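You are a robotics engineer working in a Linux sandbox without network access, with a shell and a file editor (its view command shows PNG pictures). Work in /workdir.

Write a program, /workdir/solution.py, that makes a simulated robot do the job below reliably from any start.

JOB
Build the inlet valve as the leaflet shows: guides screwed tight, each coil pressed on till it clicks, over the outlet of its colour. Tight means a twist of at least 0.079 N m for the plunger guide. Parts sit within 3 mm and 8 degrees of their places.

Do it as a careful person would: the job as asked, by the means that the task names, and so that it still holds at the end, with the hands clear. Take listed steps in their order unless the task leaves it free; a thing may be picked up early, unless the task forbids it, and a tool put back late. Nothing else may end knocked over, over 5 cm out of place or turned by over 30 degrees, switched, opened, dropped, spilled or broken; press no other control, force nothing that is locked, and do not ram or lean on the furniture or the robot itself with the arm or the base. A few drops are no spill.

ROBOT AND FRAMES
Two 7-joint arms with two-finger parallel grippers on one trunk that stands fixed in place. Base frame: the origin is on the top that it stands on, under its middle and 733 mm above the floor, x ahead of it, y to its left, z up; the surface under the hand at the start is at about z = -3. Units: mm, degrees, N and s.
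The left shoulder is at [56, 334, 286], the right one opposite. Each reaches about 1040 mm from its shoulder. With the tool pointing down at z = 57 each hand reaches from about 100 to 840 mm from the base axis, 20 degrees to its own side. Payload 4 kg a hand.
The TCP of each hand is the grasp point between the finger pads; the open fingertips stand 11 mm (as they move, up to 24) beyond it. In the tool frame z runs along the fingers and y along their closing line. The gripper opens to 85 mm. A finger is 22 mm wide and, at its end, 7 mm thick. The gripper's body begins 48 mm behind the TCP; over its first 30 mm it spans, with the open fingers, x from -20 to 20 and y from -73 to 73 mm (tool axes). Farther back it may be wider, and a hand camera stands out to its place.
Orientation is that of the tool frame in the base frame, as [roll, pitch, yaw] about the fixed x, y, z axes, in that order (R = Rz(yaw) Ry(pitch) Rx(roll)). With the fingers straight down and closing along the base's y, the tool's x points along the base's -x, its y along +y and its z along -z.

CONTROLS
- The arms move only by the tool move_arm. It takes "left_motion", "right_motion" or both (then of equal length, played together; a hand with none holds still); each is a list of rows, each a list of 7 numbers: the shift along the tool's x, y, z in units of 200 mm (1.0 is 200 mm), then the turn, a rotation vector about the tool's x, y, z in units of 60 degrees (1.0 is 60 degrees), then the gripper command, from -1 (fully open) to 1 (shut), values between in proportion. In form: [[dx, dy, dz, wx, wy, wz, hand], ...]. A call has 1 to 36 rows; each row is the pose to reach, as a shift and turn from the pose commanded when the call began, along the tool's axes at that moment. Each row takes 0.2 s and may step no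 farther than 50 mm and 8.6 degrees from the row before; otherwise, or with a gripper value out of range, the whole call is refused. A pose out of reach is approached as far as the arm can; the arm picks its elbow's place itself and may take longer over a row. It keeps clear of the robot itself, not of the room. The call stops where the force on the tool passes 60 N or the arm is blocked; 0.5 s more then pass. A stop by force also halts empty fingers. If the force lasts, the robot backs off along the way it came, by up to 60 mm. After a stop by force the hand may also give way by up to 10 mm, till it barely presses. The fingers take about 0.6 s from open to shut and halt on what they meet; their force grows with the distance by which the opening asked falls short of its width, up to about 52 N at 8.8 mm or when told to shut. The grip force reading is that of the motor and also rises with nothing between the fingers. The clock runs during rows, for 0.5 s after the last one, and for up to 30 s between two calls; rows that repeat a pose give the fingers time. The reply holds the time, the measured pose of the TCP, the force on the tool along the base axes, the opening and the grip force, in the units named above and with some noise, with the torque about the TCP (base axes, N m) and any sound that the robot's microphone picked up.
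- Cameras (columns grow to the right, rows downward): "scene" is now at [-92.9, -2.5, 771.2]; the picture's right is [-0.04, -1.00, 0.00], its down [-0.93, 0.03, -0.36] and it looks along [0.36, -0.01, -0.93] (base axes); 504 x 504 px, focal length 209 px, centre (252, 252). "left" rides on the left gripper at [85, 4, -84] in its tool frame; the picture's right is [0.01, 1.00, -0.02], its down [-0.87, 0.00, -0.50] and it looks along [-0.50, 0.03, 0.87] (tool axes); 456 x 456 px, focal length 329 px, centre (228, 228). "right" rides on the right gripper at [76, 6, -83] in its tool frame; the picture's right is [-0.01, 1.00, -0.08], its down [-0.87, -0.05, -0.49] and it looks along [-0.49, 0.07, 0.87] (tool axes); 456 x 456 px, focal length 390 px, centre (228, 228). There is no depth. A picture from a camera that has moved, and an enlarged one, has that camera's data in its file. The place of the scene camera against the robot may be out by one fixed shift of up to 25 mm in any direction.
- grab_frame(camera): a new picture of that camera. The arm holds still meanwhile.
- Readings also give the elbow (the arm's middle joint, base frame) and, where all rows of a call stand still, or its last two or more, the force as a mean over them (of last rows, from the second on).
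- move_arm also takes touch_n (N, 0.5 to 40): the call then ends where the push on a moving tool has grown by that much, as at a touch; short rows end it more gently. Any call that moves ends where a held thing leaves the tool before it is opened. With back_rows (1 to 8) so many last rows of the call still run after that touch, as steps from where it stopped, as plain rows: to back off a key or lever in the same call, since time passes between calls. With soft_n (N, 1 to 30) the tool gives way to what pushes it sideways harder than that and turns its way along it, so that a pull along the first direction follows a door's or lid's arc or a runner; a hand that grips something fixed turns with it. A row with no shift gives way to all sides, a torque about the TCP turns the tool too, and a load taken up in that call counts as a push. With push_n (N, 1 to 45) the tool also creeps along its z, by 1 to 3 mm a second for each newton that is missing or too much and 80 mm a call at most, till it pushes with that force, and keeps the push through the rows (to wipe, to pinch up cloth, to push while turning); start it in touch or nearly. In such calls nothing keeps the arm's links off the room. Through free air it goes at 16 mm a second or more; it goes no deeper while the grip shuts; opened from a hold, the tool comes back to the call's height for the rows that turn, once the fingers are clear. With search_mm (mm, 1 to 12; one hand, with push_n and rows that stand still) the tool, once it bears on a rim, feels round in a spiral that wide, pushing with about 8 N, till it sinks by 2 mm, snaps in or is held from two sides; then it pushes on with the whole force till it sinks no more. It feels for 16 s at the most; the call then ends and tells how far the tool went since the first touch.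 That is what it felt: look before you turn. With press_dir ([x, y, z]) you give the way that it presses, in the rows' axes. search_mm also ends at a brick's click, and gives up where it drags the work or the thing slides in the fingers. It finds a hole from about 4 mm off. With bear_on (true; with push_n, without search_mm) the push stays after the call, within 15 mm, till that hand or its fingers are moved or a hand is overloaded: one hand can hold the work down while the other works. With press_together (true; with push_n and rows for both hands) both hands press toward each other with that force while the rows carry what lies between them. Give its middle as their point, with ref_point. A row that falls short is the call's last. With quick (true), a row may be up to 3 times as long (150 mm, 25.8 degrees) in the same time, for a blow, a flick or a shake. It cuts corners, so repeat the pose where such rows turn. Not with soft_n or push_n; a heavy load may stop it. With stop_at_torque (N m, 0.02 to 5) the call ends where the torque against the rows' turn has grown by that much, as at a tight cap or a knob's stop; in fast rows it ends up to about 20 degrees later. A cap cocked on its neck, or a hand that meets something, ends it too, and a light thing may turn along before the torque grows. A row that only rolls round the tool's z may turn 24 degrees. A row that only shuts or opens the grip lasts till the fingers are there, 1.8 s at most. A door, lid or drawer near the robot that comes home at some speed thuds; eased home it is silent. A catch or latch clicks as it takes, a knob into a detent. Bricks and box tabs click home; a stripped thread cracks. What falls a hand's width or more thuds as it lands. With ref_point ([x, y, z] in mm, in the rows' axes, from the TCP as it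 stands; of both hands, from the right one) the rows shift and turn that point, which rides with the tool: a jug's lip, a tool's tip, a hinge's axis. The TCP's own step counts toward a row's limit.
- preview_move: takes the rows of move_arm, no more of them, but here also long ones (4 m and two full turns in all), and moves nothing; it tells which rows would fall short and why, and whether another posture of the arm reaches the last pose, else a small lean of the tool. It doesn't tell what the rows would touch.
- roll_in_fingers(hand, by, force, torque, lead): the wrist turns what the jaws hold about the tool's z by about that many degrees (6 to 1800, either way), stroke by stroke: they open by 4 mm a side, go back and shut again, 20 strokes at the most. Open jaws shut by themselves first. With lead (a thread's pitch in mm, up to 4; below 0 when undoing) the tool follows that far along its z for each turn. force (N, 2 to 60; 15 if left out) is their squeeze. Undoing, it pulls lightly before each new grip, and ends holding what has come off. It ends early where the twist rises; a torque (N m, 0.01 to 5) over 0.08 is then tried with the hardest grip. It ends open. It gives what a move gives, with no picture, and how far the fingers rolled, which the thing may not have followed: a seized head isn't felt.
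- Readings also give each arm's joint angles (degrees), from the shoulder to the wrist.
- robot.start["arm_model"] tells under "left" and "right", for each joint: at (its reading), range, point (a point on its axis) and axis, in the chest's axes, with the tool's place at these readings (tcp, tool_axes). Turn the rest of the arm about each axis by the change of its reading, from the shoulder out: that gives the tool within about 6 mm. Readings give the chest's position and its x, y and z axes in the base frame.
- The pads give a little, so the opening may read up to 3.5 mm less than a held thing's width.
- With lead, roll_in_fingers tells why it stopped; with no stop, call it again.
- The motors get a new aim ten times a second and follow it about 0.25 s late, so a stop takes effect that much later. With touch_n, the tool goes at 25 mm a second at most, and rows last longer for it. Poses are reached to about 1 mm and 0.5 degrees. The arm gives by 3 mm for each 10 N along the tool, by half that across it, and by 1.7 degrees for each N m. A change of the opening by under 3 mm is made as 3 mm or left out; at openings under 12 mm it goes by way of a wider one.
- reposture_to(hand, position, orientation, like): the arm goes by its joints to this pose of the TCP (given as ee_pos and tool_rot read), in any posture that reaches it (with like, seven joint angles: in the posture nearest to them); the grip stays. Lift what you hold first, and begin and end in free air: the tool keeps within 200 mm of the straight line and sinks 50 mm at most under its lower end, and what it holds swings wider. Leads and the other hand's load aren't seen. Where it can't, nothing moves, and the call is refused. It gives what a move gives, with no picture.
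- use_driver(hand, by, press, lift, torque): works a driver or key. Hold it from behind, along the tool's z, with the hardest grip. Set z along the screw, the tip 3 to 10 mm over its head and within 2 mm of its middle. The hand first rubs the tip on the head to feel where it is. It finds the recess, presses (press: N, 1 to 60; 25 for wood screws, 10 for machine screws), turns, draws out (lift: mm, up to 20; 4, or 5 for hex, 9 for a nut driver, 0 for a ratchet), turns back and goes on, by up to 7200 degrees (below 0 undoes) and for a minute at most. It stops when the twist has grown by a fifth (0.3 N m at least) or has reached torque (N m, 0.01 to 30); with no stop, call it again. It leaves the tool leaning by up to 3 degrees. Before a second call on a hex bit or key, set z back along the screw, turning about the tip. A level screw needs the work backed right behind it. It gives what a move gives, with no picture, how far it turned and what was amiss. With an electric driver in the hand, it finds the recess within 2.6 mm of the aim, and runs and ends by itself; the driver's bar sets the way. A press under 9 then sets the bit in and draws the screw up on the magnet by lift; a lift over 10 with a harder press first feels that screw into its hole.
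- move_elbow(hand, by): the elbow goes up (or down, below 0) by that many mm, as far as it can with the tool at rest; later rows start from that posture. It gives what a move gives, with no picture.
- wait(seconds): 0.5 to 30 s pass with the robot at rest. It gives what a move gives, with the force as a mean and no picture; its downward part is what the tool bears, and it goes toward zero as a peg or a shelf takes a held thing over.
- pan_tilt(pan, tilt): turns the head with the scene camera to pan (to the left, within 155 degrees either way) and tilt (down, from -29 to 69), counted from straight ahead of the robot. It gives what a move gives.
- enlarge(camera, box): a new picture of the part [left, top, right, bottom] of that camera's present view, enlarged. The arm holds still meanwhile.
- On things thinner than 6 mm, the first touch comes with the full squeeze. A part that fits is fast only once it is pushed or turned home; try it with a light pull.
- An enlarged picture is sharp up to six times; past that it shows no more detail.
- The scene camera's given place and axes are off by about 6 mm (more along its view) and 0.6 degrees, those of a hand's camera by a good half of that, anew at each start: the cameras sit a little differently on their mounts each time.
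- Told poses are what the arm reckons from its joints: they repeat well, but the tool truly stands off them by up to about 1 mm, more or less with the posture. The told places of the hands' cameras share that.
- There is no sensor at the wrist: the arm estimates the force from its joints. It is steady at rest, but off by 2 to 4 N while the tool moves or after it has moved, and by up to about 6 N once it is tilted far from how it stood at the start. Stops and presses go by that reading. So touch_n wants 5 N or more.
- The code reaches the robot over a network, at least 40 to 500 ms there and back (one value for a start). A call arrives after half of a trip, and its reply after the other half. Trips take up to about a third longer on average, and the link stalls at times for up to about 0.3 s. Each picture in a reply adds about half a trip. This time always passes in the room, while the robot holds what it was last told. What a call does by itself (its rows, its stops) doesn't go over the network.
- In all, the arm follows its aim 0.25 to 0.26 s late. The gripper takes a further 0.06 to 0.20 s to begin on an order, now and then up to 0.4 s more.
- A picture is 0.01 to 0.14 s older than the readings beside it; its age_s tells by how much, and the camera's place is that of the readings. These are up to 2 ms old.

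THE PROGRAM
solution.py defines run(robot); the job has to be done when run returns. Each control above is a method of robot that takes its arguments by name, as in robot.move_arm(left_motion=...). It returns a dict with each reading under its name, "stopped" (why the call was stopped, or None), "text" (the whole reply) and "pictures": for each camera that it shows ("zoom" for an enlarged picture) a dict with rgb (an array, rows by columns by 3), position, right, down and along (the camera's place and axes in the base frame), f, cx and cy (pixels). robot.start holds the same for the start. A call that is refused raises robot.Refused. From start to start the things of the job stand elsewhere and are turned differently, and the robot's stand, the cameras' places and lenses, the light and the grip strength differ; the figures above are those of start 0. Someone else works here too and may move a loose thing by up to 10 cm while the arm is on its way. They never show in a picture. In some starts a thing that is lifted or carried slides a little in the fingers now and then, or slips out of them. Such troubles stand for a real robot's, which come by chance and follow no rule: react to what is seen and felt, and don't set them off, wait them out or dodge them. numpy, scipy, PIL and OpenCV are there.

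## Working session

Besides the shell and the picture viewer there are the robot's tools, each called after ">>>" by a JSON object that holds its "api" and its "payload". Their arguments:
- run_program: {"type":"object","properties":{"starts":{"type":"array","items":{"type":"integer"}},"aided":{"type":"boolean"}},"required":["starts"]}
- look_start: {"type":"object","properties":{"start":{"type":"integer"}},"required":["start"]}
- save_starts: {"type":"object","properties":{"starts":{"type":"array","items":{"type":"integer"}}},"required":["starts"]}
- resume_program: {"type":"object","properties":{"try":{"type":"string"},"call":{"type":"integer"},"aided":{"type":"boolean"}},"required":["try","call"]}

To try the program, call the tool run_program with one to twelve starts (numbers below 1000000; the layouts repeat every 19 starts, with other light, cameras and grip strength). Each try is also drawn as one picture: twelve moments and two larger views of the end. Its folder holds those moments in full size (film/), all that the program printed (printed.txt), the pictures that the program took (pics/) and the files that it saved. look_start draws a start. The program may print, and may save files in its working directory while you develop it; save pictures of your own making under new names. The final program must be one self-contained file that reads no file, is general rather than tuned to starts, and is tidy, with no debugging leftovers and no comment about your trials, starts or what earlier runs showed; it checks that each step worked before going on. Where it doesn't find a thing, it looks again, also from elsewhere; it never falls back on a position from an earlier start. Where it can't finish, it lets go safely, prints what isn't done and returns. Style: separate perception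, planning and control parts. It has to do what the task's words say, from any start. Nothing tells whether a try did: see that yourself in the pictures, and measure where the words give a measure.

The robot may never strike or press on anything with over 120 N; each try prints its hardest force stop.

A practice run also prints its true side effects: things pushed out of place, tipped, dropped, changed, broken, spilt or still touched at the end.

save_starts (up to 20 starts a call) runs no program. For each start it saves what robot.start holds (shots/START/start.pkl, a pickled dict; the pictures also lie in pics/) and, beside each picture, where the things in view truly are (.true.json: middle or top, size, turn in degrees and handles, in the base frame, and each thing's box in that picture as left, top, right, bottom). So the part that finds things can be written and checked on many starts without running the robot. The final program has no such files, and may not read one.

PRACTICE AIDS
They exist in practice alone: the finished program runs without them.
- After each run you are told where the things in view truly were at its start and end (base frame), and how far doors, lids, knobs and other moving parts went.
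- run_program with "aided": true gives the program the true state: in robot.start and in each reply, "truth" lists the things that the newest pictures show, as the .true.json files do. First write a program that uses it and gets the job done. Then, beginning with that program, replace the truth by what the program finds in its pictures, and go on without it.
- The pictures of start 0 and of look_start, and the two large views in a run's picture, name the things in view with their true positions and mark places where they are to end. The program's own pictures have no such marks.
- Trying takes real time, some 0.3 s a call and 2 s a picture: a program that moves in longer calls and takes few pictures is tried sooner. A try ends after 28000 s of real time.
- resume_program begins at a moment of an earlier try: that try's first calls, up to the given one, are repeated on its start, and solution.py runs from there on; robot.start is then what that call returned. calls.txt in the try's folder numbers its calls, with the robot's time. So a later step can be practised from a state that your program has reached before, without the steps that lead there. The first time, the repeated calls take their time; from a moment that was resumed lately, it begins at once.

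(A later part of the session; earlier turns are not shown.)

```bash
cd /workdir && ls -la src dev && wc -l src/*.py && cat src/a_head.py src/b_shapes.py
```

```text
dev:
total 17472
drwxr-xr-x  2 agent agent    4096 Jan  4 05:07 .
drwxr-xr-x 10 agent agent    4096 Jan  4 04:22 ..
-rw-r--r--  1 agent agent    2470 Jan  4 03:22 base.py
-rw-r--r--  1 agent agent    3822 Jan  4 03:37 base2.py
-rw-r--r--  1 agent agent     455 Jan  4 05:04 build.py
-rw-r--r--  1 agent agent     316 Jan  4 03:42 cal0.pkl
-rw-r--r--  1 agent agent    1461 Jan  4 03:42 cal0.py
-rw-r--r--  1 agent agent     500 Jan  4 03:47 cal1.pkl
-rw-r--r--  1 agent agent    5930 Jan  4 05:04 debug.py
-rw-r--r--  1 agent agent    2067 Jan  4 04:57 env.py
-rw-r--r--  1 agent agent  382302 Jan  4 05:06 f100.jpg
-rw-r--r--  1 agent agent  345975 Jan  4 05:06 f101.jpg
-rw-r--r--  1 agent agent  350303 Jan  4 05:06 f102.jpg
-rw-r--r--  1 agent agent  347298 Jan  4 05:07 f103.jpg
-rw-r--r--  1 agent agent  314896 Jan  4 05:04 f104.jpg
-rw-r--r--  1 agent agent  319588 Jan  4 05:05 f105.jpg
-rw-r--r--  1 agent agent  410907 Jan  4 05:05 f106.jpg
-rw-r--r--  1 agent agent  414738 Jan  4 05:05 f107.jpg
-rw-r--r--  1 agent agent  394865 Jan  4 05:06 f108.jpg
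-rw-r--r--  1 agent agent  358211 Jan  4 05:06 f109.jpg
-rw-r--r--  1 agent agent  339270 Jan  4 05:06 f110.jpg
-rw-r--r--  1 agent agent  329190 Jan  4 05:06 f111.jpg
-rw-r--r--  1 agent agent  342068 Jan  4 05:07 f112.jpg
-rw-r--r--  1 agent agent  385708 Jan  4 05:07 f113.jpg
-rw-r--r--  1 agent agent  350117 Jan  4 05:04 f95.jpg
-rw-r--r--  1 agent agent  373356 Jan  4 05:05 f96.jpg
-rw-r--r--  1 agent agent  333008 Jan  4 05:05 f97.jpg
-rw-r--r--  1 agent agent  352748 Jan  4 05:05 f98.jpg
-rw-r--r--  1 agent agent  424264 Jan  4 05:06 f99.jpg
-rw-r--r--  1 agent agent    1106 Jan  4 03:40 gr.py
-rw-r--r--  1 agent agent    1202 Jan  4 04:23 lv.py
-rw-r--r--  1 agent agent  641432 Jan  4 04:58 m.png
-rw-r--r--  1 agent agent 1459245 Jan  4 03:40 m2.png
-rw-r--r--  1 agent agent    1160 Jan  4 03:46 models0.py
-rw-r--r--  1 agent agent     554 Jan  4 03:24 mont.py
-rw-r--r--  1 agent agent     961 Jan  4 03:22 ov.py
-rw-r--r--  1 agent agent 2707465 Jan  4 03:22 ov0.png
-rw-r--r--  1 agent agent 2822381 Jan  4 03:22 ov1.png
-rw-r--r--  1 agent agent 2748474 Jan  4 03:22 ov2.png
-rw-r--r--  1 agent agent  422969 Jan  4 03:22 ov3.png
-rw-r--r--  1 agent agent    1201 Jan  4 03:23 p1.py
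-rw-r--r--  1 agent agent     593 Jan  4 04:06 p10.py
-rw-r--r--  1 agent agent     285 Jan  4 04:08 p11.py
-rw-r--r--  1 agent agent    1296 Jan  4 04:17 p12.py
-rw-r--r--  1 agent agent    1596 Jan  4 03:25 p2.py
-rw-r--r--  1 agent agent    2368 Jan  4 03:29 p3.py
-rw-r--r--  1 agent agent    1124 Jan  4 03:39 p4.py
-rw-r--r--  1 agent agent    3352 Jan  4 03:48 p5.py
-rw-r--r--  1 agent agent    3498 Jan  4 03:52 p6.py
-rw-r--r--  1 agent agent    1505 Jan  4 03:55 p7.py
-rw-r--r--  1 agent agent     351 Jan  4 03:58 p8.py
-rw-r--r--  1 agent agent    1737 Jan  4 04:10 p9.py
-rw-r--r--  1 agent agent     771 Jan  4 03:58 res.py
-rw-r--r--  1 agent agent    3669 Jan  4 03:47 shape.py
-rw-r--r--  1 agent agent     735 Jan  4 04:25 t_fix.py
-rw-r--r--  1 agent agent     948 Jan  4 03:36 t_kin.py
-rw-r--r--  1 agent agent    2767 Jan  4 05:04 t_parts.py
-rw-r--r--  1 agent agent    3497 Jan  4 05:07 t_plan.py
-rw-r--r--  1 agent agent    1261 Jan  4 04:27 t_sal.py
-rw-r--r--  1 agent agent    1001 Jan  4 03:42 tools.py
-rw-r--r--  1 agent agent    2784 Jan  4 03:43 vote.py
-rw-r--r--  1 agent agent    2250 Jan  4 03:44 vote2.py

src:
total 112
drwxr-xr-x  2 agent agent  4096 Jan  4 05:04 .
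drwxr-xr-x 10 agent agent  4096 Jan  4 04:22 ..
-rw-r--r--  1 agent agent  3145 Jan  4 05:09 a_head.py
-rw-r--r--  1 agent agent  6012 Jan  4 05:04 b2_kit.py
-rw-r--r--  1 agent agent  7486 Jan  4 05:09 b_shapes.py
-rw-r--r--  1 agent agent 14950 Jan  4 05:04 c2_find.py
-rw-r--r--  1 agent agent  9669 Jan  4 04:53 c_core.py
-rw-r--r--  1 agent agent 13602 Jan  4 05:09 d2_plan.py
-rw-r--r--  1 agent agent  5066 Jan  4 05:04 d_kin.py
-rw-r--r--  1 agent agent  8933 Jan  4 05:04 e_ctrl.py
-rw-r--r--  1 agent agent 19145 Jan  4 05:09 f_job.py
  110 src/a_head.py
  110 src/b2_kit.py
  166 src/b_shapes.py
  290 src/c2_find.py
  171 src/c_core.py
  253 src/d2_plan.py
   94 src/d_kin.py
  213 src/e_ctrl.py
  412 src/f_job.py
 1819 total
"""Builds the inlet valve: diaphragms, plungers, guides, coils and the sieve, in the leaflet's order.

Parts of the program: geometry, models, perception, planning, control and the job itself.
Lengths are in mm, angles in degrees, and poses in the robot's base frame unless noted.
"""
from contextlib import suppress
from dataclasses import dataclass, field, replace
from functools import cached_property, lru_cache, reduce
from itertools import islice, permutations, product

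import cv2
import numpy as np
from scipy import ndimage
from scipy.optimize import least_squares
from scipy.sparse.csgraph import dijkstra
from scipy.spatial.transform import Rotation

# ======================================================================== geometry

X, Y, Z = np.eye(3)
DOWN = np.diag([-1.0, 1.0, -1.0])
SIDES = ("left", "right")


def norm(v):
    return np.sqrt(np.einsum("...i,...i", v, v))


def unit(v):
    return np.asarray(v, float) / np.maximum(norm(v), 1e-9)[..., None]


def wrap(angle):
    return (angle + 180.0) % 360.0 - 180.0


def turn(axis, angle):
    """Rotation matrices about a unit axis, one for each angle."""
    a = np.radians(angle)[..., None, None]
    k = np.cross(np.eye(3), axis)
    return np.eye(3) + np.sin(a) * k + (1.0 - np.cos(a)) * (k @ k)


def from_rotvec(vector):
    return Rotation.from_rotvec(vector, degrees=True).as_matrix()


def to_rotvec(matrix):
    return Rotation.from_matrix(matrix).as_rotvec(degrees=True)


def angle_between(a, b):
    return np.degrees(np.arccos(np.clip(np.sum(unit(a) * unit(b), axis=-1), -1.0, 1.0)))


def swing(a, b):
    """The shortest rotation that takes direction a to direction b."""
    axis = np.cross(a, b)
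    if norm(axis) < 1e-6:
        axis = np.cross(a, Y if abs(a[1]) < 0.9 else X)
    return turn(unit(axis), angle_between(a, b))


@dataclass
class Pose:
    p: np.ndarray
    R: np.ndarray = field(default_factory=lambda: np.eye(3))

    @staticmethod
    def flat(x, y, z, yaw):
        return Pose(np.array([x, y, z], float), turn(Z, yaw))

    @property
    def axis(self):
        return self.R[:, 2]

    @property
    def yaw(self):
        return float(np.degrees(np.arctan2(self.R[1, 0], self.R[0, 0])))

    def __matmul__(self, other):
        return Pose(self.p + self.R @ other.p, self.R @ other.R)

    def inverse(self):
        return Pose(-self.R.T @ self.p, self.R.T)

    def to_world(self, points):
        return np.asarray(points, float) @ self.R.T + self.p

    def to_local(self, points):
        return (np.asarray(points, float) - self.p) @ self.R

    def shifted(self, by):
        return Pose(self.p + by, self.R)

    def advanced(self, distance):
        return Pose(self.p + distance * self.axis, self.R)

    def nudged(self, shift, rotvec):
        """Shifted and turned along its own axes."""
        return self @ Pose(np.asarray(shift, float), from_rotvec(rotvec))

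    def toward(self, other, share):
        return self.nudged(share * self.to_local(other.p), share * to_rotvec(self.R.T @ other.R))

    def turn_to(self, other):
        return float(norm(to_rotvec(self.R.T @ other.R)))


ORIGIN = Pose(np.zeros(3))


# ======================================================================== shapes


class Lathe:
    """A solid of revolution about a vertical axis, given by its (radius, height) outline.

    `rims` lists the outline's corners that show as edges (all of them if left out).
    """
    CELL, BORDER = 0.1, 3.0

    def __init__(self, outline, at=(0.0, 0.0), rims=None):
        self.outline = np.array(outline, float)
        self.at = np.array([*at, 0.0])
        self.rims = [i for i, (r, _) in enumerate(self.outline) if r > 0 and (rims is None or i in rims)]
        self.radius = self.outline[:, 0].max()
        self.bottom, self.top = self.outline[:, 1].min(), self.outline[:, 1].max()
        self.bounds = Box(self.at + (-self.radius, -self.radius, self.bottom),
                          self.at + (self.radius, self.radius, self.top))
        spans = {}
        for r in np.sort(self.outline[:, 0]):
            heights = self.outline[self.outline[:, 0] >= r, 1]
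            spans[heights.min(), heights.max()] = r
        self.drums = [(r, low, high) for (low, high), r in spans.items()]
        self.origin = np.array([0.0, self.bottom - self.BORDER])
        cells = np.rint((self.outline - self.origin) / self.CELL).astype(np.int32)
        section = np.zeros(cells.max(axis=0)[::-1] + 2, np.uint8)
        cv2.fillPoly(section, [cells], 1)
        self.section = ndimage.binary_erosion(np.pad(section, ((0, 0), (2, 0)), "edge"), iterations=2)[:, 2:]

    def hides(self, points, eye):
        enter, leave = self.bounds.crossing(points, eye)
        hidden = enter < leave
        steps = np.linspace(enter[hidden], leave[hidden], 40).T[..., None]
        d = points[hidden, None] + steps * unit(eye - points[hidden])[:, None] - self.at
        cells = np.stack([d[..., 2] - self.origin[1], np.hypot(d[..., 0], d[..., 1])]) / self.CELL + 0.5
        rows, cols = (np.clip(c, 0, n - 1).astype(int) for c, n in zip(cells, self.section.shape))
        hidden[hidden] = self.section[rows, cols].any(axis=1)
        return hidden

    def distance(self, points):
        """Signed distance to the solid, with its hollows filled."""
        out, z = norm((points - self.at)[..., :2]), points[..., 2]
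        return reduce(np.minimum, (corner_distance(out - r, np.maximum(z - high, low - z)) for r, low, high in self.drums))

    def moved(self, by):
        return Lathe(self.outline + (0.0, by[2]), self.at[:2] + by[:2], self.rims)

    def hulls(self):
        rings = [self.at + r * circle(16) + z * Z for r, z in self.outline]
        return [np.vstack(pair) for pair in zip(rings, rings[1:])]

    def edges(self, eye, spacing):
        for r, z in self.outline[self.rims]:
            out = circle(max(12, int(2 * np.pi * r / spacing)))
            yield self.at + r * out + z * Z, out[:, [1, 0, 2]] * [-1, 1, 0]
        off = (eye - self.at)[:2]
        for (r, z0), (r1, z1) in zip(self.outline, self.outline[1:]):
            if r == r1 and 0 < r < norm(off) and z1 - z0 > 2.0:
                for sign in (-1, 1):
                    a = np.arctan2(off[1], off[0]) + sign * np.arccos(r / norm(off))
                    foot = self.at + r * np.array([np.cos(a), np.sin(a), 0.0])
                    yield segment(foot + z0 * Z, foot + z1 * Z, spacing)


class Box:
    """A block between two corners; it has edges unless it is `plain`."""

    def __init__(self, low, high, plain=False):
        self.low, self.high = np.minimum(low, high).astype(float), np.maximum(low, high).astype(float)
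        self.corners = np.where(np.indices((2, 2, 2)).reshape(3, 8).T, self.high, self.low)
        self.plain = plain

    def crossing(self, points, eye):
        """How far from each point its line to the eye enters and leaves the block."""
        toward = unit(eye - points) + 1e-9
        ends = (self.low + 0.15 - points) / toward, (self.high - 0.15 - points) / toward
        return reduce(np.maximum, np.minimum(*ends).T, 0.5), reduce(np.minimum, np.maximum(*ends).T)

    def hides(self, points, eye):
        return np.less(*self.crossing(points, eye))

    def distance(self, points):
        return corner_distance(*(np.maximum(self.low[i] - points[..., i], points[..., i] - self.high[i]) for i in range(3)))

    def moved(self, by):
        return Box(self.low + by, self.high + by, self.plain)

    def hulls(self):
        return [self.corners]

    def edges(self, eye, spacing):
        for i, bit in product(range(0 if self.plain else 8), (1, 2, 4)):
            if not i & bit and norm(self.corners[i + bit] - self.corners[i]) > 2.0:
                yield segment(self.corners[i], self.corners[i + bit], spacing)

    def surface(self, spacing):
        counts = np.ceil((self.high - self.low) / spacing).astype(int)
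        grid = np.indices(counts + 1).reshape(3, -1).T / counts
        return self.low + (self.high - self.low) * grid[np.any(grid % 1 == 0, axis=1)]


class Rod:
    """A bar with round ends between two points. Without a radius it is a drawn line."""

    def __init__(self, a, b, radius=0.0):
        self.a, self.b, self.radius = np.array(a, float), np.array(b, float), radius

    def hides(self, points, eye):
        if not self.radius:
            return np.zeros(len(points), bool)
        return (self.distance(np.linspace(points, eye, 30)) < 0).any(axis=0)

    def distance(self, points):
        along = self.b - self.a
        share = np.clip((points - self.a) @ along / (along @ along), 0.0, 1.0)
        return norm(points - self.a - share[..., None] * along) - self.radius

    def hulls(self):
        ball = self.radius * unit(np.indices((3, 3, 3)).reshape(3, -1).T - 1.0)
        stops = np.linspace(self.a, self.b, 8 if self.radius else 0)
        return [np.vstack([ball + a, ball + b]) for a, b in zip(stops, stops[1:])]

    def edges(self, eye, spacing):
        yield segment(self.a, self.b, spacing)


class Model:
    """A rigid thing made of simple shapes."""

    def __init__(self, *shapes):
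        self.shapes = shapes
        self.hulls = [hull for shape in shapes for hull in shape.hulls()]
        self.corners = np.vstack(self.hulls)
        self.bounds = Box(self.corners.min(axis=0), self.corners.max(axis=0))
        self.middle = (self.bounds.low + self.bounds.high) / 2
        self.radius = norm(self.corners - self.middle).max()

    def distance(self, points):
        return reduce(np.minimum, (s.distance(points) for s in self.shapes))

    def hides(self, points, eye):
        """Which of these points (model frame) the model hides from the eye."""
        return np.any([s.hides(points, eye) for s in self.shapes], axis=0)

    def edges(self, eye, spacing):
        """Points on the edges that show from the eye (model frame), and the edges' directions there."""
        points, tangents = (np.vstack(a) for a in zip(*(e for s in self.shapes for e in s.edges(eye, spacing))))
        shown = ~self.hides(points, eye)
        return points[shown], tangents[shown]


def corner_distance(*beyond):
    """Signed distance to a convex corner, from the distances beyond each of its faces."""
    return np.sqrt(sum(np.maximum(d, 0.0) ** 2 for d in beyond)) + np.minimum(reduce(np.maximum, beyond), 0.0)


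def circle(n):
    a = np.linspace(0, 2 * np.pi, n, endpoint=False)
    return np.column_stack([np.cos(a), np.sin(a), 0 * a])


def segment(a, b, spacing):
    n = max(2, int(norm(b - a) / spacing))
    return a + np.outer((np.arange(n) + 0.5) / n, b - a), np.tile(unit(b - a), (n, 1))
```

```bash
cd /workdir && cat src/b2_kit.py src/c_core.py
```

```text
# ======================================================================== the kit and the robot's bulk

# The valve's frame lies on the table under the middle seat, with x toward the inlet.
SEATS = [np.array([0.0, y, 0.0]) for y in (52.0, 0.0, -52.0)]
SEAT_RIM = 51.3
INLET = np.array([57.6, 0.0, 0.0])
COLLAR = np.array([-22.5, 0.0, 35.0])
BOARD_TOP = 13.3
BOARD = Model(Box((-60, -105, 0), (80, 105, BOARD_TOP)))
MANIFOLD = Model(
    *[Lathe([(0, 39.5), (13.95, 39.5), (13.95, 42.3), (11.25, 42.3), (11.15, 51), (9.6, SEAT_RIM), (8.6, 50.2),
             (8.6, 46.3), (1.85, 46.3), (0, 46.3)], seat[:2], rims=(4, 5, 6, 8)) for seat in SEATS],
    Lathe([(0, 14), (13.2, 14), (13.2, 57.5), (11.7, 57.7), (10.6, 56), (10.6, 44), (0, 44)], INLET[:2], (2, 3, 4)),
    Box((-17, -71.6, 13), (17, 71.6, 39.3)), Box((17, -13.3, 13), (50, 13.3, 35)),
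    Box((-10, -90, 13), (10, 90, 17), plain=True),
    *[Box(seat + (-46, -7.8, 19), seat + (-17, 7.8, 35.5), plain=True) for seat in SEATS],
    *[Lathe([(0, 13), (4, 13), (4, 13.8), (0, 13.8)], (x, y), rims=()) for x in (-50, 70) for y in (-95, 95)])
VALVE = Model(*BOARD.shapes, *MANIFOLD.shapes)

RACK = Model(Box((-13.1, -58, 0), (13.1, 58, 11.3)), Box((-13.1, 57.5, 0), (13.1, 70, 3.6)),
             Box((-13.1, -57.5, 0), (13.1, -70, 3.6)))
RACK_FLOOR = 4.0

# The leaflet's frame lies in the middle of its lower edge, with z up the sheet.
LEAFLET_LEAN = Pose(np.zeros(3), turn(Y, 28.0))
LEAFLET = Model(Box((0, -210, 0), (1, 210, 299)),
                *[Rod((0, y, 7), (0, y, 270)) for y in (-201, -100.5, 0, 100.5, 201)],
                *[Rod((0, -201, z), (0, 201, z)) for z in (7, 139, 270)])
LEAFLET_BULK = Model(Box((-2, -216, -2), (25, 216, 305)), Box((0, -216, -2), (100, 216, 200)))
WALL = Model(Box((215, -1500, 0), (400, 1500, 1500)))


@dataclass(eq=False)
class Kind:
    """A kind of part. Heights count from its foot, as it stands the right way up."""
    name: str
    body: Lathe
    colours: tuple
    rests: tuple        # the (tilt, spin) in which it can rest on a table
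    width: float        # where it is gripped from above
    hold: float         # height of the fingertips in that grip
    squeeze: float      # by how much the opening asked falls short of the width
    foot_width: float   # where it is gripped when it does not stand upright
    waist: float        # such a grip stays below this height
    entry: float        # its foot's height over the table where it first meets the valve
    stop: float         # where a light push ends
    home: float         # and where it finally sits
    terminals: tuple = ()

    def __post_init__(self):
        self.shell = Model(self.body)
        self.model = Model(self.body, *self.terminals)
        self.length = self.body.top

    def resting(self, x, y, level, yaw, tilt=0.0, spin=0.0):
        """Its pose when it rests on a level with its middle over (x, y)."""
        R = turn(Y, tilt) @ turn(Z, spin)
        low = (self.model.corners @ R[2]).min()
        return Pose.flat(x, y, level, yaw) @ Pose(np.array([-R[0, 2] * self.length / 2, 0.0, -low]), R)


DIAPHRAGM = Kind(
    "diaphragm", Lathe([(0, 0), (8.25, 0), (8.25, 3.2), (5.9, 3.2), (5.9, 13.5), (5.4, 14), (4.35, 14), (3.4, 13),
                        (3.4, 6), (0, 6)], rims=(1, 2, 3, 4, 6, 7)),
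    ("plain",), ((0, 0), (103, 0), (180, 0)), width=11.4, hold=7.5, squeeze=5.0, foot_width=16.0, waist=5.0,
    entry=SEAT_RIM, stop=46.3, home=46.3)
PLUNGER = Kind(
    "plunger", Lathe([(0, 0), (2.1, 0), (3.1, 1.3), (3.1, 24.7), (2.1, 26), (0, 26)]),
    ("plain",), ((0, 0), (90, 0)), width=6.0, hold=15.0, squeeze=4.0, foot_width=6.0, waist=12.0,
    entry=60.3, stop=52.3, home=52.3)
GUIDE = Kind(
    "guide", Lathe([(12, 0), (14.1, 0), (14.1, 17.5), (7.2, 17.5), (7.2, 44.3), (5.6, 46), (0, 46), (0, 43), (4, 43),
                    (4, 18), (6.5, 12), (12, 12)], rims=range(6)),
    ("plain",), ((0, 0), (103, 0)), width=14.4, hold=26.0, squeeze=9.0, foot_width=27.5, waist=18.0,
    entry=SEAT_RIM, stop=46.2, home=43.3)
COIL = Kind(
    "coil", Lathe([(7.55, 0), (14.6, 0), (15.7, 1.3), (15.7, 24.8), (14.5, 26), (7.9, 26), (7.55, 25.5)],
                  rims=(0, 2, 3, 4, 6)),
    ("red", "green", "blue"), ((0, 0), (90, 68), (90, -68), (90, 180), (172, 180)), width=30.5, hold=10.0,
    squeeze=10.0, foot_width=30.5, waist=10.0, entry=89.3, stop=62.3, home=61.0,
    terminals=(Box((15, -8.3, 9), (21.6, 8.3, 22)), Box((15.6, 4.2, 22), (21.2, 5, 30)),
               Box((15.6, -4.2, 22), (21.2, -5, 30))))
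SIEVE = Kind(
    "sieve", Lathe([(0, 0), (9.5, 0), (9.5, 11), (12.5, 11), (12.5, 20), (8.2, 20), (8.2, 11), (0, 11)],
                   rims=(1, 3, 4, 5)),
    ("orange",), ((0, 0), (90, 0), (75, 0), (180, 0)), width=24.0, hold=13.0, squeeze=5.0, foot_width=18.5, waist=9.0,
    entry=57.7, stop=46.7, home=46.7)
KINDS = (DIAPHRAGM, PLUNGER, GUIDE, COIL, SIEVE)

MAST = Model(Lathe([(0, -10), (54, -10), (54, 55), (0, 55)]), Lathe([(0, 0), (36, 0), (36, 100), (0, 100)]),
             Box((-95, -28, 98), (77, 28, 117)), Rod((0, 0, 115), (-135, 0, 770), 19.0))


def fingertip(opening):
    """How far the fingertips stand beyond the TCP."""
    return np.sqrt(57.5 ** 2 - (opening / 2 - 5.5) ** 2) - 33.0


@lru_cache
def hand_model(opening, whole=True):
    """The gripper in the tool frame, fingertips first: all of it, or only what its own camera can see."""
    y, z = opening / 2, fingertip(opening)
    finger = [((-11, y, z - 38), (11, y + 7, z)), ((-7, y + 7, z - 42), (7, y + 14, z - 8)),
              ((-13, y, z - 56), (13, y + 35, z - 40)), ((-10, 30, -97), (10, 76, z - 56))]
    boxes = [Box(np.multiply(low, (1, s, 1)), np.multiply(high, (1, s, 1))) for low, high in finger for s in (1, -1)]
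    behind = [Box((-56, -15, -126), (-30, 15, -86)), Box((-38, -38, -175), (38, 38, -100)),
              Box((66, -17, -137), (100, 17, -86)), Box((0, -48, -175), (80, 48, -137))]
    return Model(*boxes, Box((-20, -42, -100), (20, 42, -48)), *(behind if whole else ()))


# ======================================================================== perception


class View:
    """A picture with the place of its camera. `cover` lists (model, pose) of things that may block the sight."""
    TONES = np.array([[0.33, 0.33, 0.33], [1.0, -1.0, 0.0], [0.4, 0.4, -0.8]], np.float32)

    def __init__(self, rgb, camera, f, centre, cover=()):
        self.rgb, self.camera, self.f, self.centre = np.asarray(rgb, np.float32), camera, f, np.asarray(centre, float)
        self.told, self.cover = camera, list(cover)
        self.size = np.array(self.rgb.shape[1::-1])
        self.tones = np.log(cv2.GaussianBlur(self.rgb, (0, 0), 0.7) + 0.25 * self.rgb.mean() + 1.0) @ self.TONES.T

    @staticmethod
    def of(picture):
        axes = Rotation.from_matrix(np.array([picture["right"], picture["down"], picture["along"]], float).T)
        return View(picture["rgb"], Pose(np.array(picture["position"], float), axes.as_matrix()), picture["f"],
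                    (picture["cx"] - 0.5, picture["cy"] - 0.5))

    def project(self, points):
        local = self.camera.to_local(points)
        return self.centre + self.f * local[..., :2] / np.maximum(local[..., 2:], 1.0)

    def on_plane(self, pixels, z):
        """Where the lines of sight through these pixels meet the level plane at height z."""
        xy = (np.asarray(pixels, float) - self.centre) / self.f
        rays = np.concatenate([xy, np.ones(xy.shape[:-1] + (1,))], -1) @ self.camera.R.T
        return self.camera.p + rays * (z - self.camera.p[2]) / np.minimum(rays[..., 2:], -1e-3)

    def pixels_per_mm(self, point):
        return self.f / max(self.camera.to_local(point)[2], 1.0)

    def holds(self, pixels, border=2.0):
        return np.all((pixels > border) & (pixels < self.size - 1 - border), axis=-1)

    def levelled(self, z, scale, low, high):
        """The same sight redrawn as from straight above: a rectangle on the level z, at `scale` pixels a mm."""
        eye = self.camera.p
        camera, f, centre = Pose(eye, np.array([-Y, -X, -Z]).T), scale * (eye[2] - z), scale * (high - eye[:2])[::-1]
        rows, cols = np.indices(np.ceil(scale * (high - low)).astype(int))
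        pixels = self.project(np.dstack([high[0] - rows / scale, high[1] - cols / scale, np.full(rows.shape, z)]))
        shrink = self.f / (eye[2] - z) / scale
        source = cv2.GaussianBlur(self.rgb, (0, 0), 0.35 * shrink) if shrink > 1.5 else self.rgb
        rgb = cv2.remap(source, pixels.astype(np.float32), None, cv2.INTER_LINEAR, borderMode=cv2.BORDER_REPLICATE)
        view = View(rgb, camera, f, centre)
        view.shown = self.holds(pixels, 0.0)
        return view

    def cropped(self, corner, size):
        rgb = cv2.getRectSubPix(self.rgb, (size, size), tuple(corner + (size - 1) / 2))
        return View(rgb, self.camera, self.f, self.centre - corner)

    def silhouette(self, model, pose, grow=0):
        mask = np.zeros(self.size[::-1], np.uint8)
        for hull in model.hulls:
            points = pose.to_world(hull)
            if self.camera.to_local(points)[:, 2].min() > 5.0:
                cv2.fillConvexPoly(mask, cv2.convexHull(np.rint(8 * self.project(points)).astype(np.int32)), 1, shift=3)
        return (cv2.dilate(mask, disc(grow)) if grow else mask) > 0

    def clear(self, points, of=None):
        """Which points lie in the picture with nothing in front of them; `of` is the model that they belong to."""
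        shown = self.holds(self.project(points))
        for other, at in self.cover:
            if other is not of and shown.any():
                shown[shown] = ~other.hides(at.to_local(points[shown]), at.to_local(self.camera.p))
        return shown

    def outline(self, model, pose, spacing):
        """The model's visible edge points (model frame), their pixels, and the edges' normals in the picture."""
        points, tangents = model.edges(pose.to_local(self.camera.p), spacing)
        shown = self.clear(pose.to_world(points), model)
        points, tangents = points[shown], tangents[shown]
        pixels = self.project(pose.to_world(points))
        along = unit(self.project(pose.to_world(points + 0.1 * tangents)) - pixels)
        return points, pixels, along[:, ::-1] * [1, -1]

    @cached_property
    def edge_field(self):
        """Edge directions as doubled-angle vectors, of a length near 1 at a clear edge."""
        gx, gy = (cv2.Sobel(self.tones, -1, *d, scale=0.125) for d in ((1, 0), (0, 1)))
        xx, xy, yy = ((a * b).sum(axis=2) for a, b in ((gx, gx), (gx, gy), (gy, gy)))
        floor = max(0.02 ** 2, 6.0 * float(np.median(xx + yy)))
        return cv2.GaussianBlur(np.dstack([xx - yy, 2 * xy]) / (xx + yy + floor)[..., None], (0, 0), 0.6)

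    def edge_template(self, model, pose, spacing, below=np.inf):
        """The model's edges under a height, in the form of the edge field."""
        points, pixels, normals = self.outline(model, pose, spacing)
        keep = pose.to_world(points)[:, 2] < below
        (cols, rows), (nx, ny) = np.rint(pixels[keep]).astype(int).T, normals[keep].T
        template = np.zeros_like(self.edge_field)
        np.add.at(template, (rows, cols), np.column_stack([nx * nx - ny * ny, 2 * nx * ny]) / max(keep.sum(), 1))
        return template

    def matches(self, image, template, point, reach, count=1):
        """Slides a template over an image by up to `reach` mm: the best level shifts of `point`, with scores."""
        steps = int(np.ceil(reach * self.pixels_per_mm(point)))
        left, top, width, height = cv2.boundingRect(template.any(axis=2).astype(np.uint8))
        window = cv2.warpAffine(image, np.float32([[1, 0, steps - left], [0, 1, steps - top]]),
                                (width + 2 * steps, height + 2 * steps), flags=cv2.INTER_NEAREST)
        for rank in range(count if width else 0):
            if not rank:
                scores = cv2.matchTemplate(window, template[top:top + height, left:left + width], cv2.TM_CCORR)
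            _, score, _, best = cv2.minMaxLoc(scores)
            cv2.circle(scores, best, 10, -1.0, -1)
            yield self.on_plane(self.project(point) + best - steps, point[2]) - point, score

    def nearest_edges(self, pixels, normals, reach):
        """For each point the step along its normal (pixels) to the best edge within reach, and its clearness."""
        pitch = max(0.5, reach / 12.0)
        steps = np.arange(-np.ceil(reach / pitch) - 2, np.ceil(reach / pitch) + 3) * pitch
        line = pixels[:, None] + steps[:, None] * normals[:, None]
        aside = (normals[:, ::-1] * [1, -1])[:, None]
        profile = sum(cv2.remap(self.tones, (line + k * aside).astype(np.float32), None, cv2.INTER_CUBIC,
                                borderMode=cv2.BORDER_REPLICATE) for k in (-1.5, 0.0, 1.5)) / 3.0
        slope = norm(profile[:, 2:] - profile[:, :-2]) / (2 * pitch)
        before, middle, after = slope[:, :-2], slope[:, 1:-1], slope[:, 2:]
        merit = np.where((middle >= before) & (middle > after), middle, 0.0) * np.exp(-(steps[2:-2] / reach) ** 2)
        best = np.arange(len(pixels)), merit.argmax(axis=1)
        bend = np.minimum(before[best] - 2 * middle[best] + after[best], -1e-9)
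        offset = steps[2:-2][best[1]] + pitch * np.clip(0.5 * (before[best] - after[best]) / bend, -0.5, 0.5)
        clearness = np.where(merit[best] > 0, middle[best] ** 2 / (middle[best] ** 2 + 0.02 ** 2), 0.0)
        return offset, clearness


def disc(radius):
    return cv2.getStructuringElement(cv2.MORPH_ELLIPSE, (2 * int(radius) + 1,) * 2)


def fit_pose(views, model, pose, shift, rotation, frame=np.eye(3), reaches=(1.5, 0.8, 0.4, 0.3), spacing=0.8):
    """Fits a model's edges to pictures. Returns its pose and the share of its edges that were found there.

    `shift` and `rotation` say how far it is expected to stray along and about the frame's axes; `reaches`
    how far an edge is sought in each round.
    """
    middle = pose.to_world(model.middle)
    stiffness = np.diag((0.3 / np.maximum([*shift, *rotation], 1e-3)) ** 2)

    def moved(x):
        R = from_rotvec(frame @ x[3:])
        return Pose(middle + frame @ x[:3] + R @ (pose.p - middle), R @ pose.R)

    def misses(x):
        at = moved(x)
        return np.concatenate([np.sum((view.project(at.to_world(points)) - goals) * normals, axis=1)
                               for view, points, goals, normals in matched])

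    x, share = np.zeros(6), 0.0
    for reach in reaches:
        matched, clearness, grain = [], [], []
        for view in views:
            points, pixels, normals = view.outline(model, moved(x), spacing)
            if len(points) >= 12:
                scale = view.pixels_per_mm(middle)
                offset, clear = view.nearest_edges(pixels, normals, max(reach * scale, 1.5))
                matched.append((view, points, pixels + offset[:, None] * normals, normals / scale))
                clearness.append(clear)
                grain.append(np.full(len(clear), max(0.25 * reach, 0.15, 0.4 / scale)))
        if not matched:
            return pose, 0.0
        clearness, grain, miss = np.concatenate(clearness), np.concatenate(grain), misses(x)
        J = np.column_stack([(misses(x + 0.01 * e) - miss) / 0.01 for e in np.eye(6)])
        step = np.zeros(6)
        for widen in (4.0, 2.0, 1.5, 1.0, 1.0):
            weight = clearness / (1.0 + ((miss + J @ step) / (widen * grain)) ** 2) ** 2
            step = -np.linalg.solve(J.T @ (weight[:, None] * J) + stiffness, J.T @ (weight * miss) + stiffness @ x)
        x = x + step
        share = float(np.mean(clearness * (np.abs(miss + J @ step) < 2.0 * grain)))
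    return moved(x), share
```

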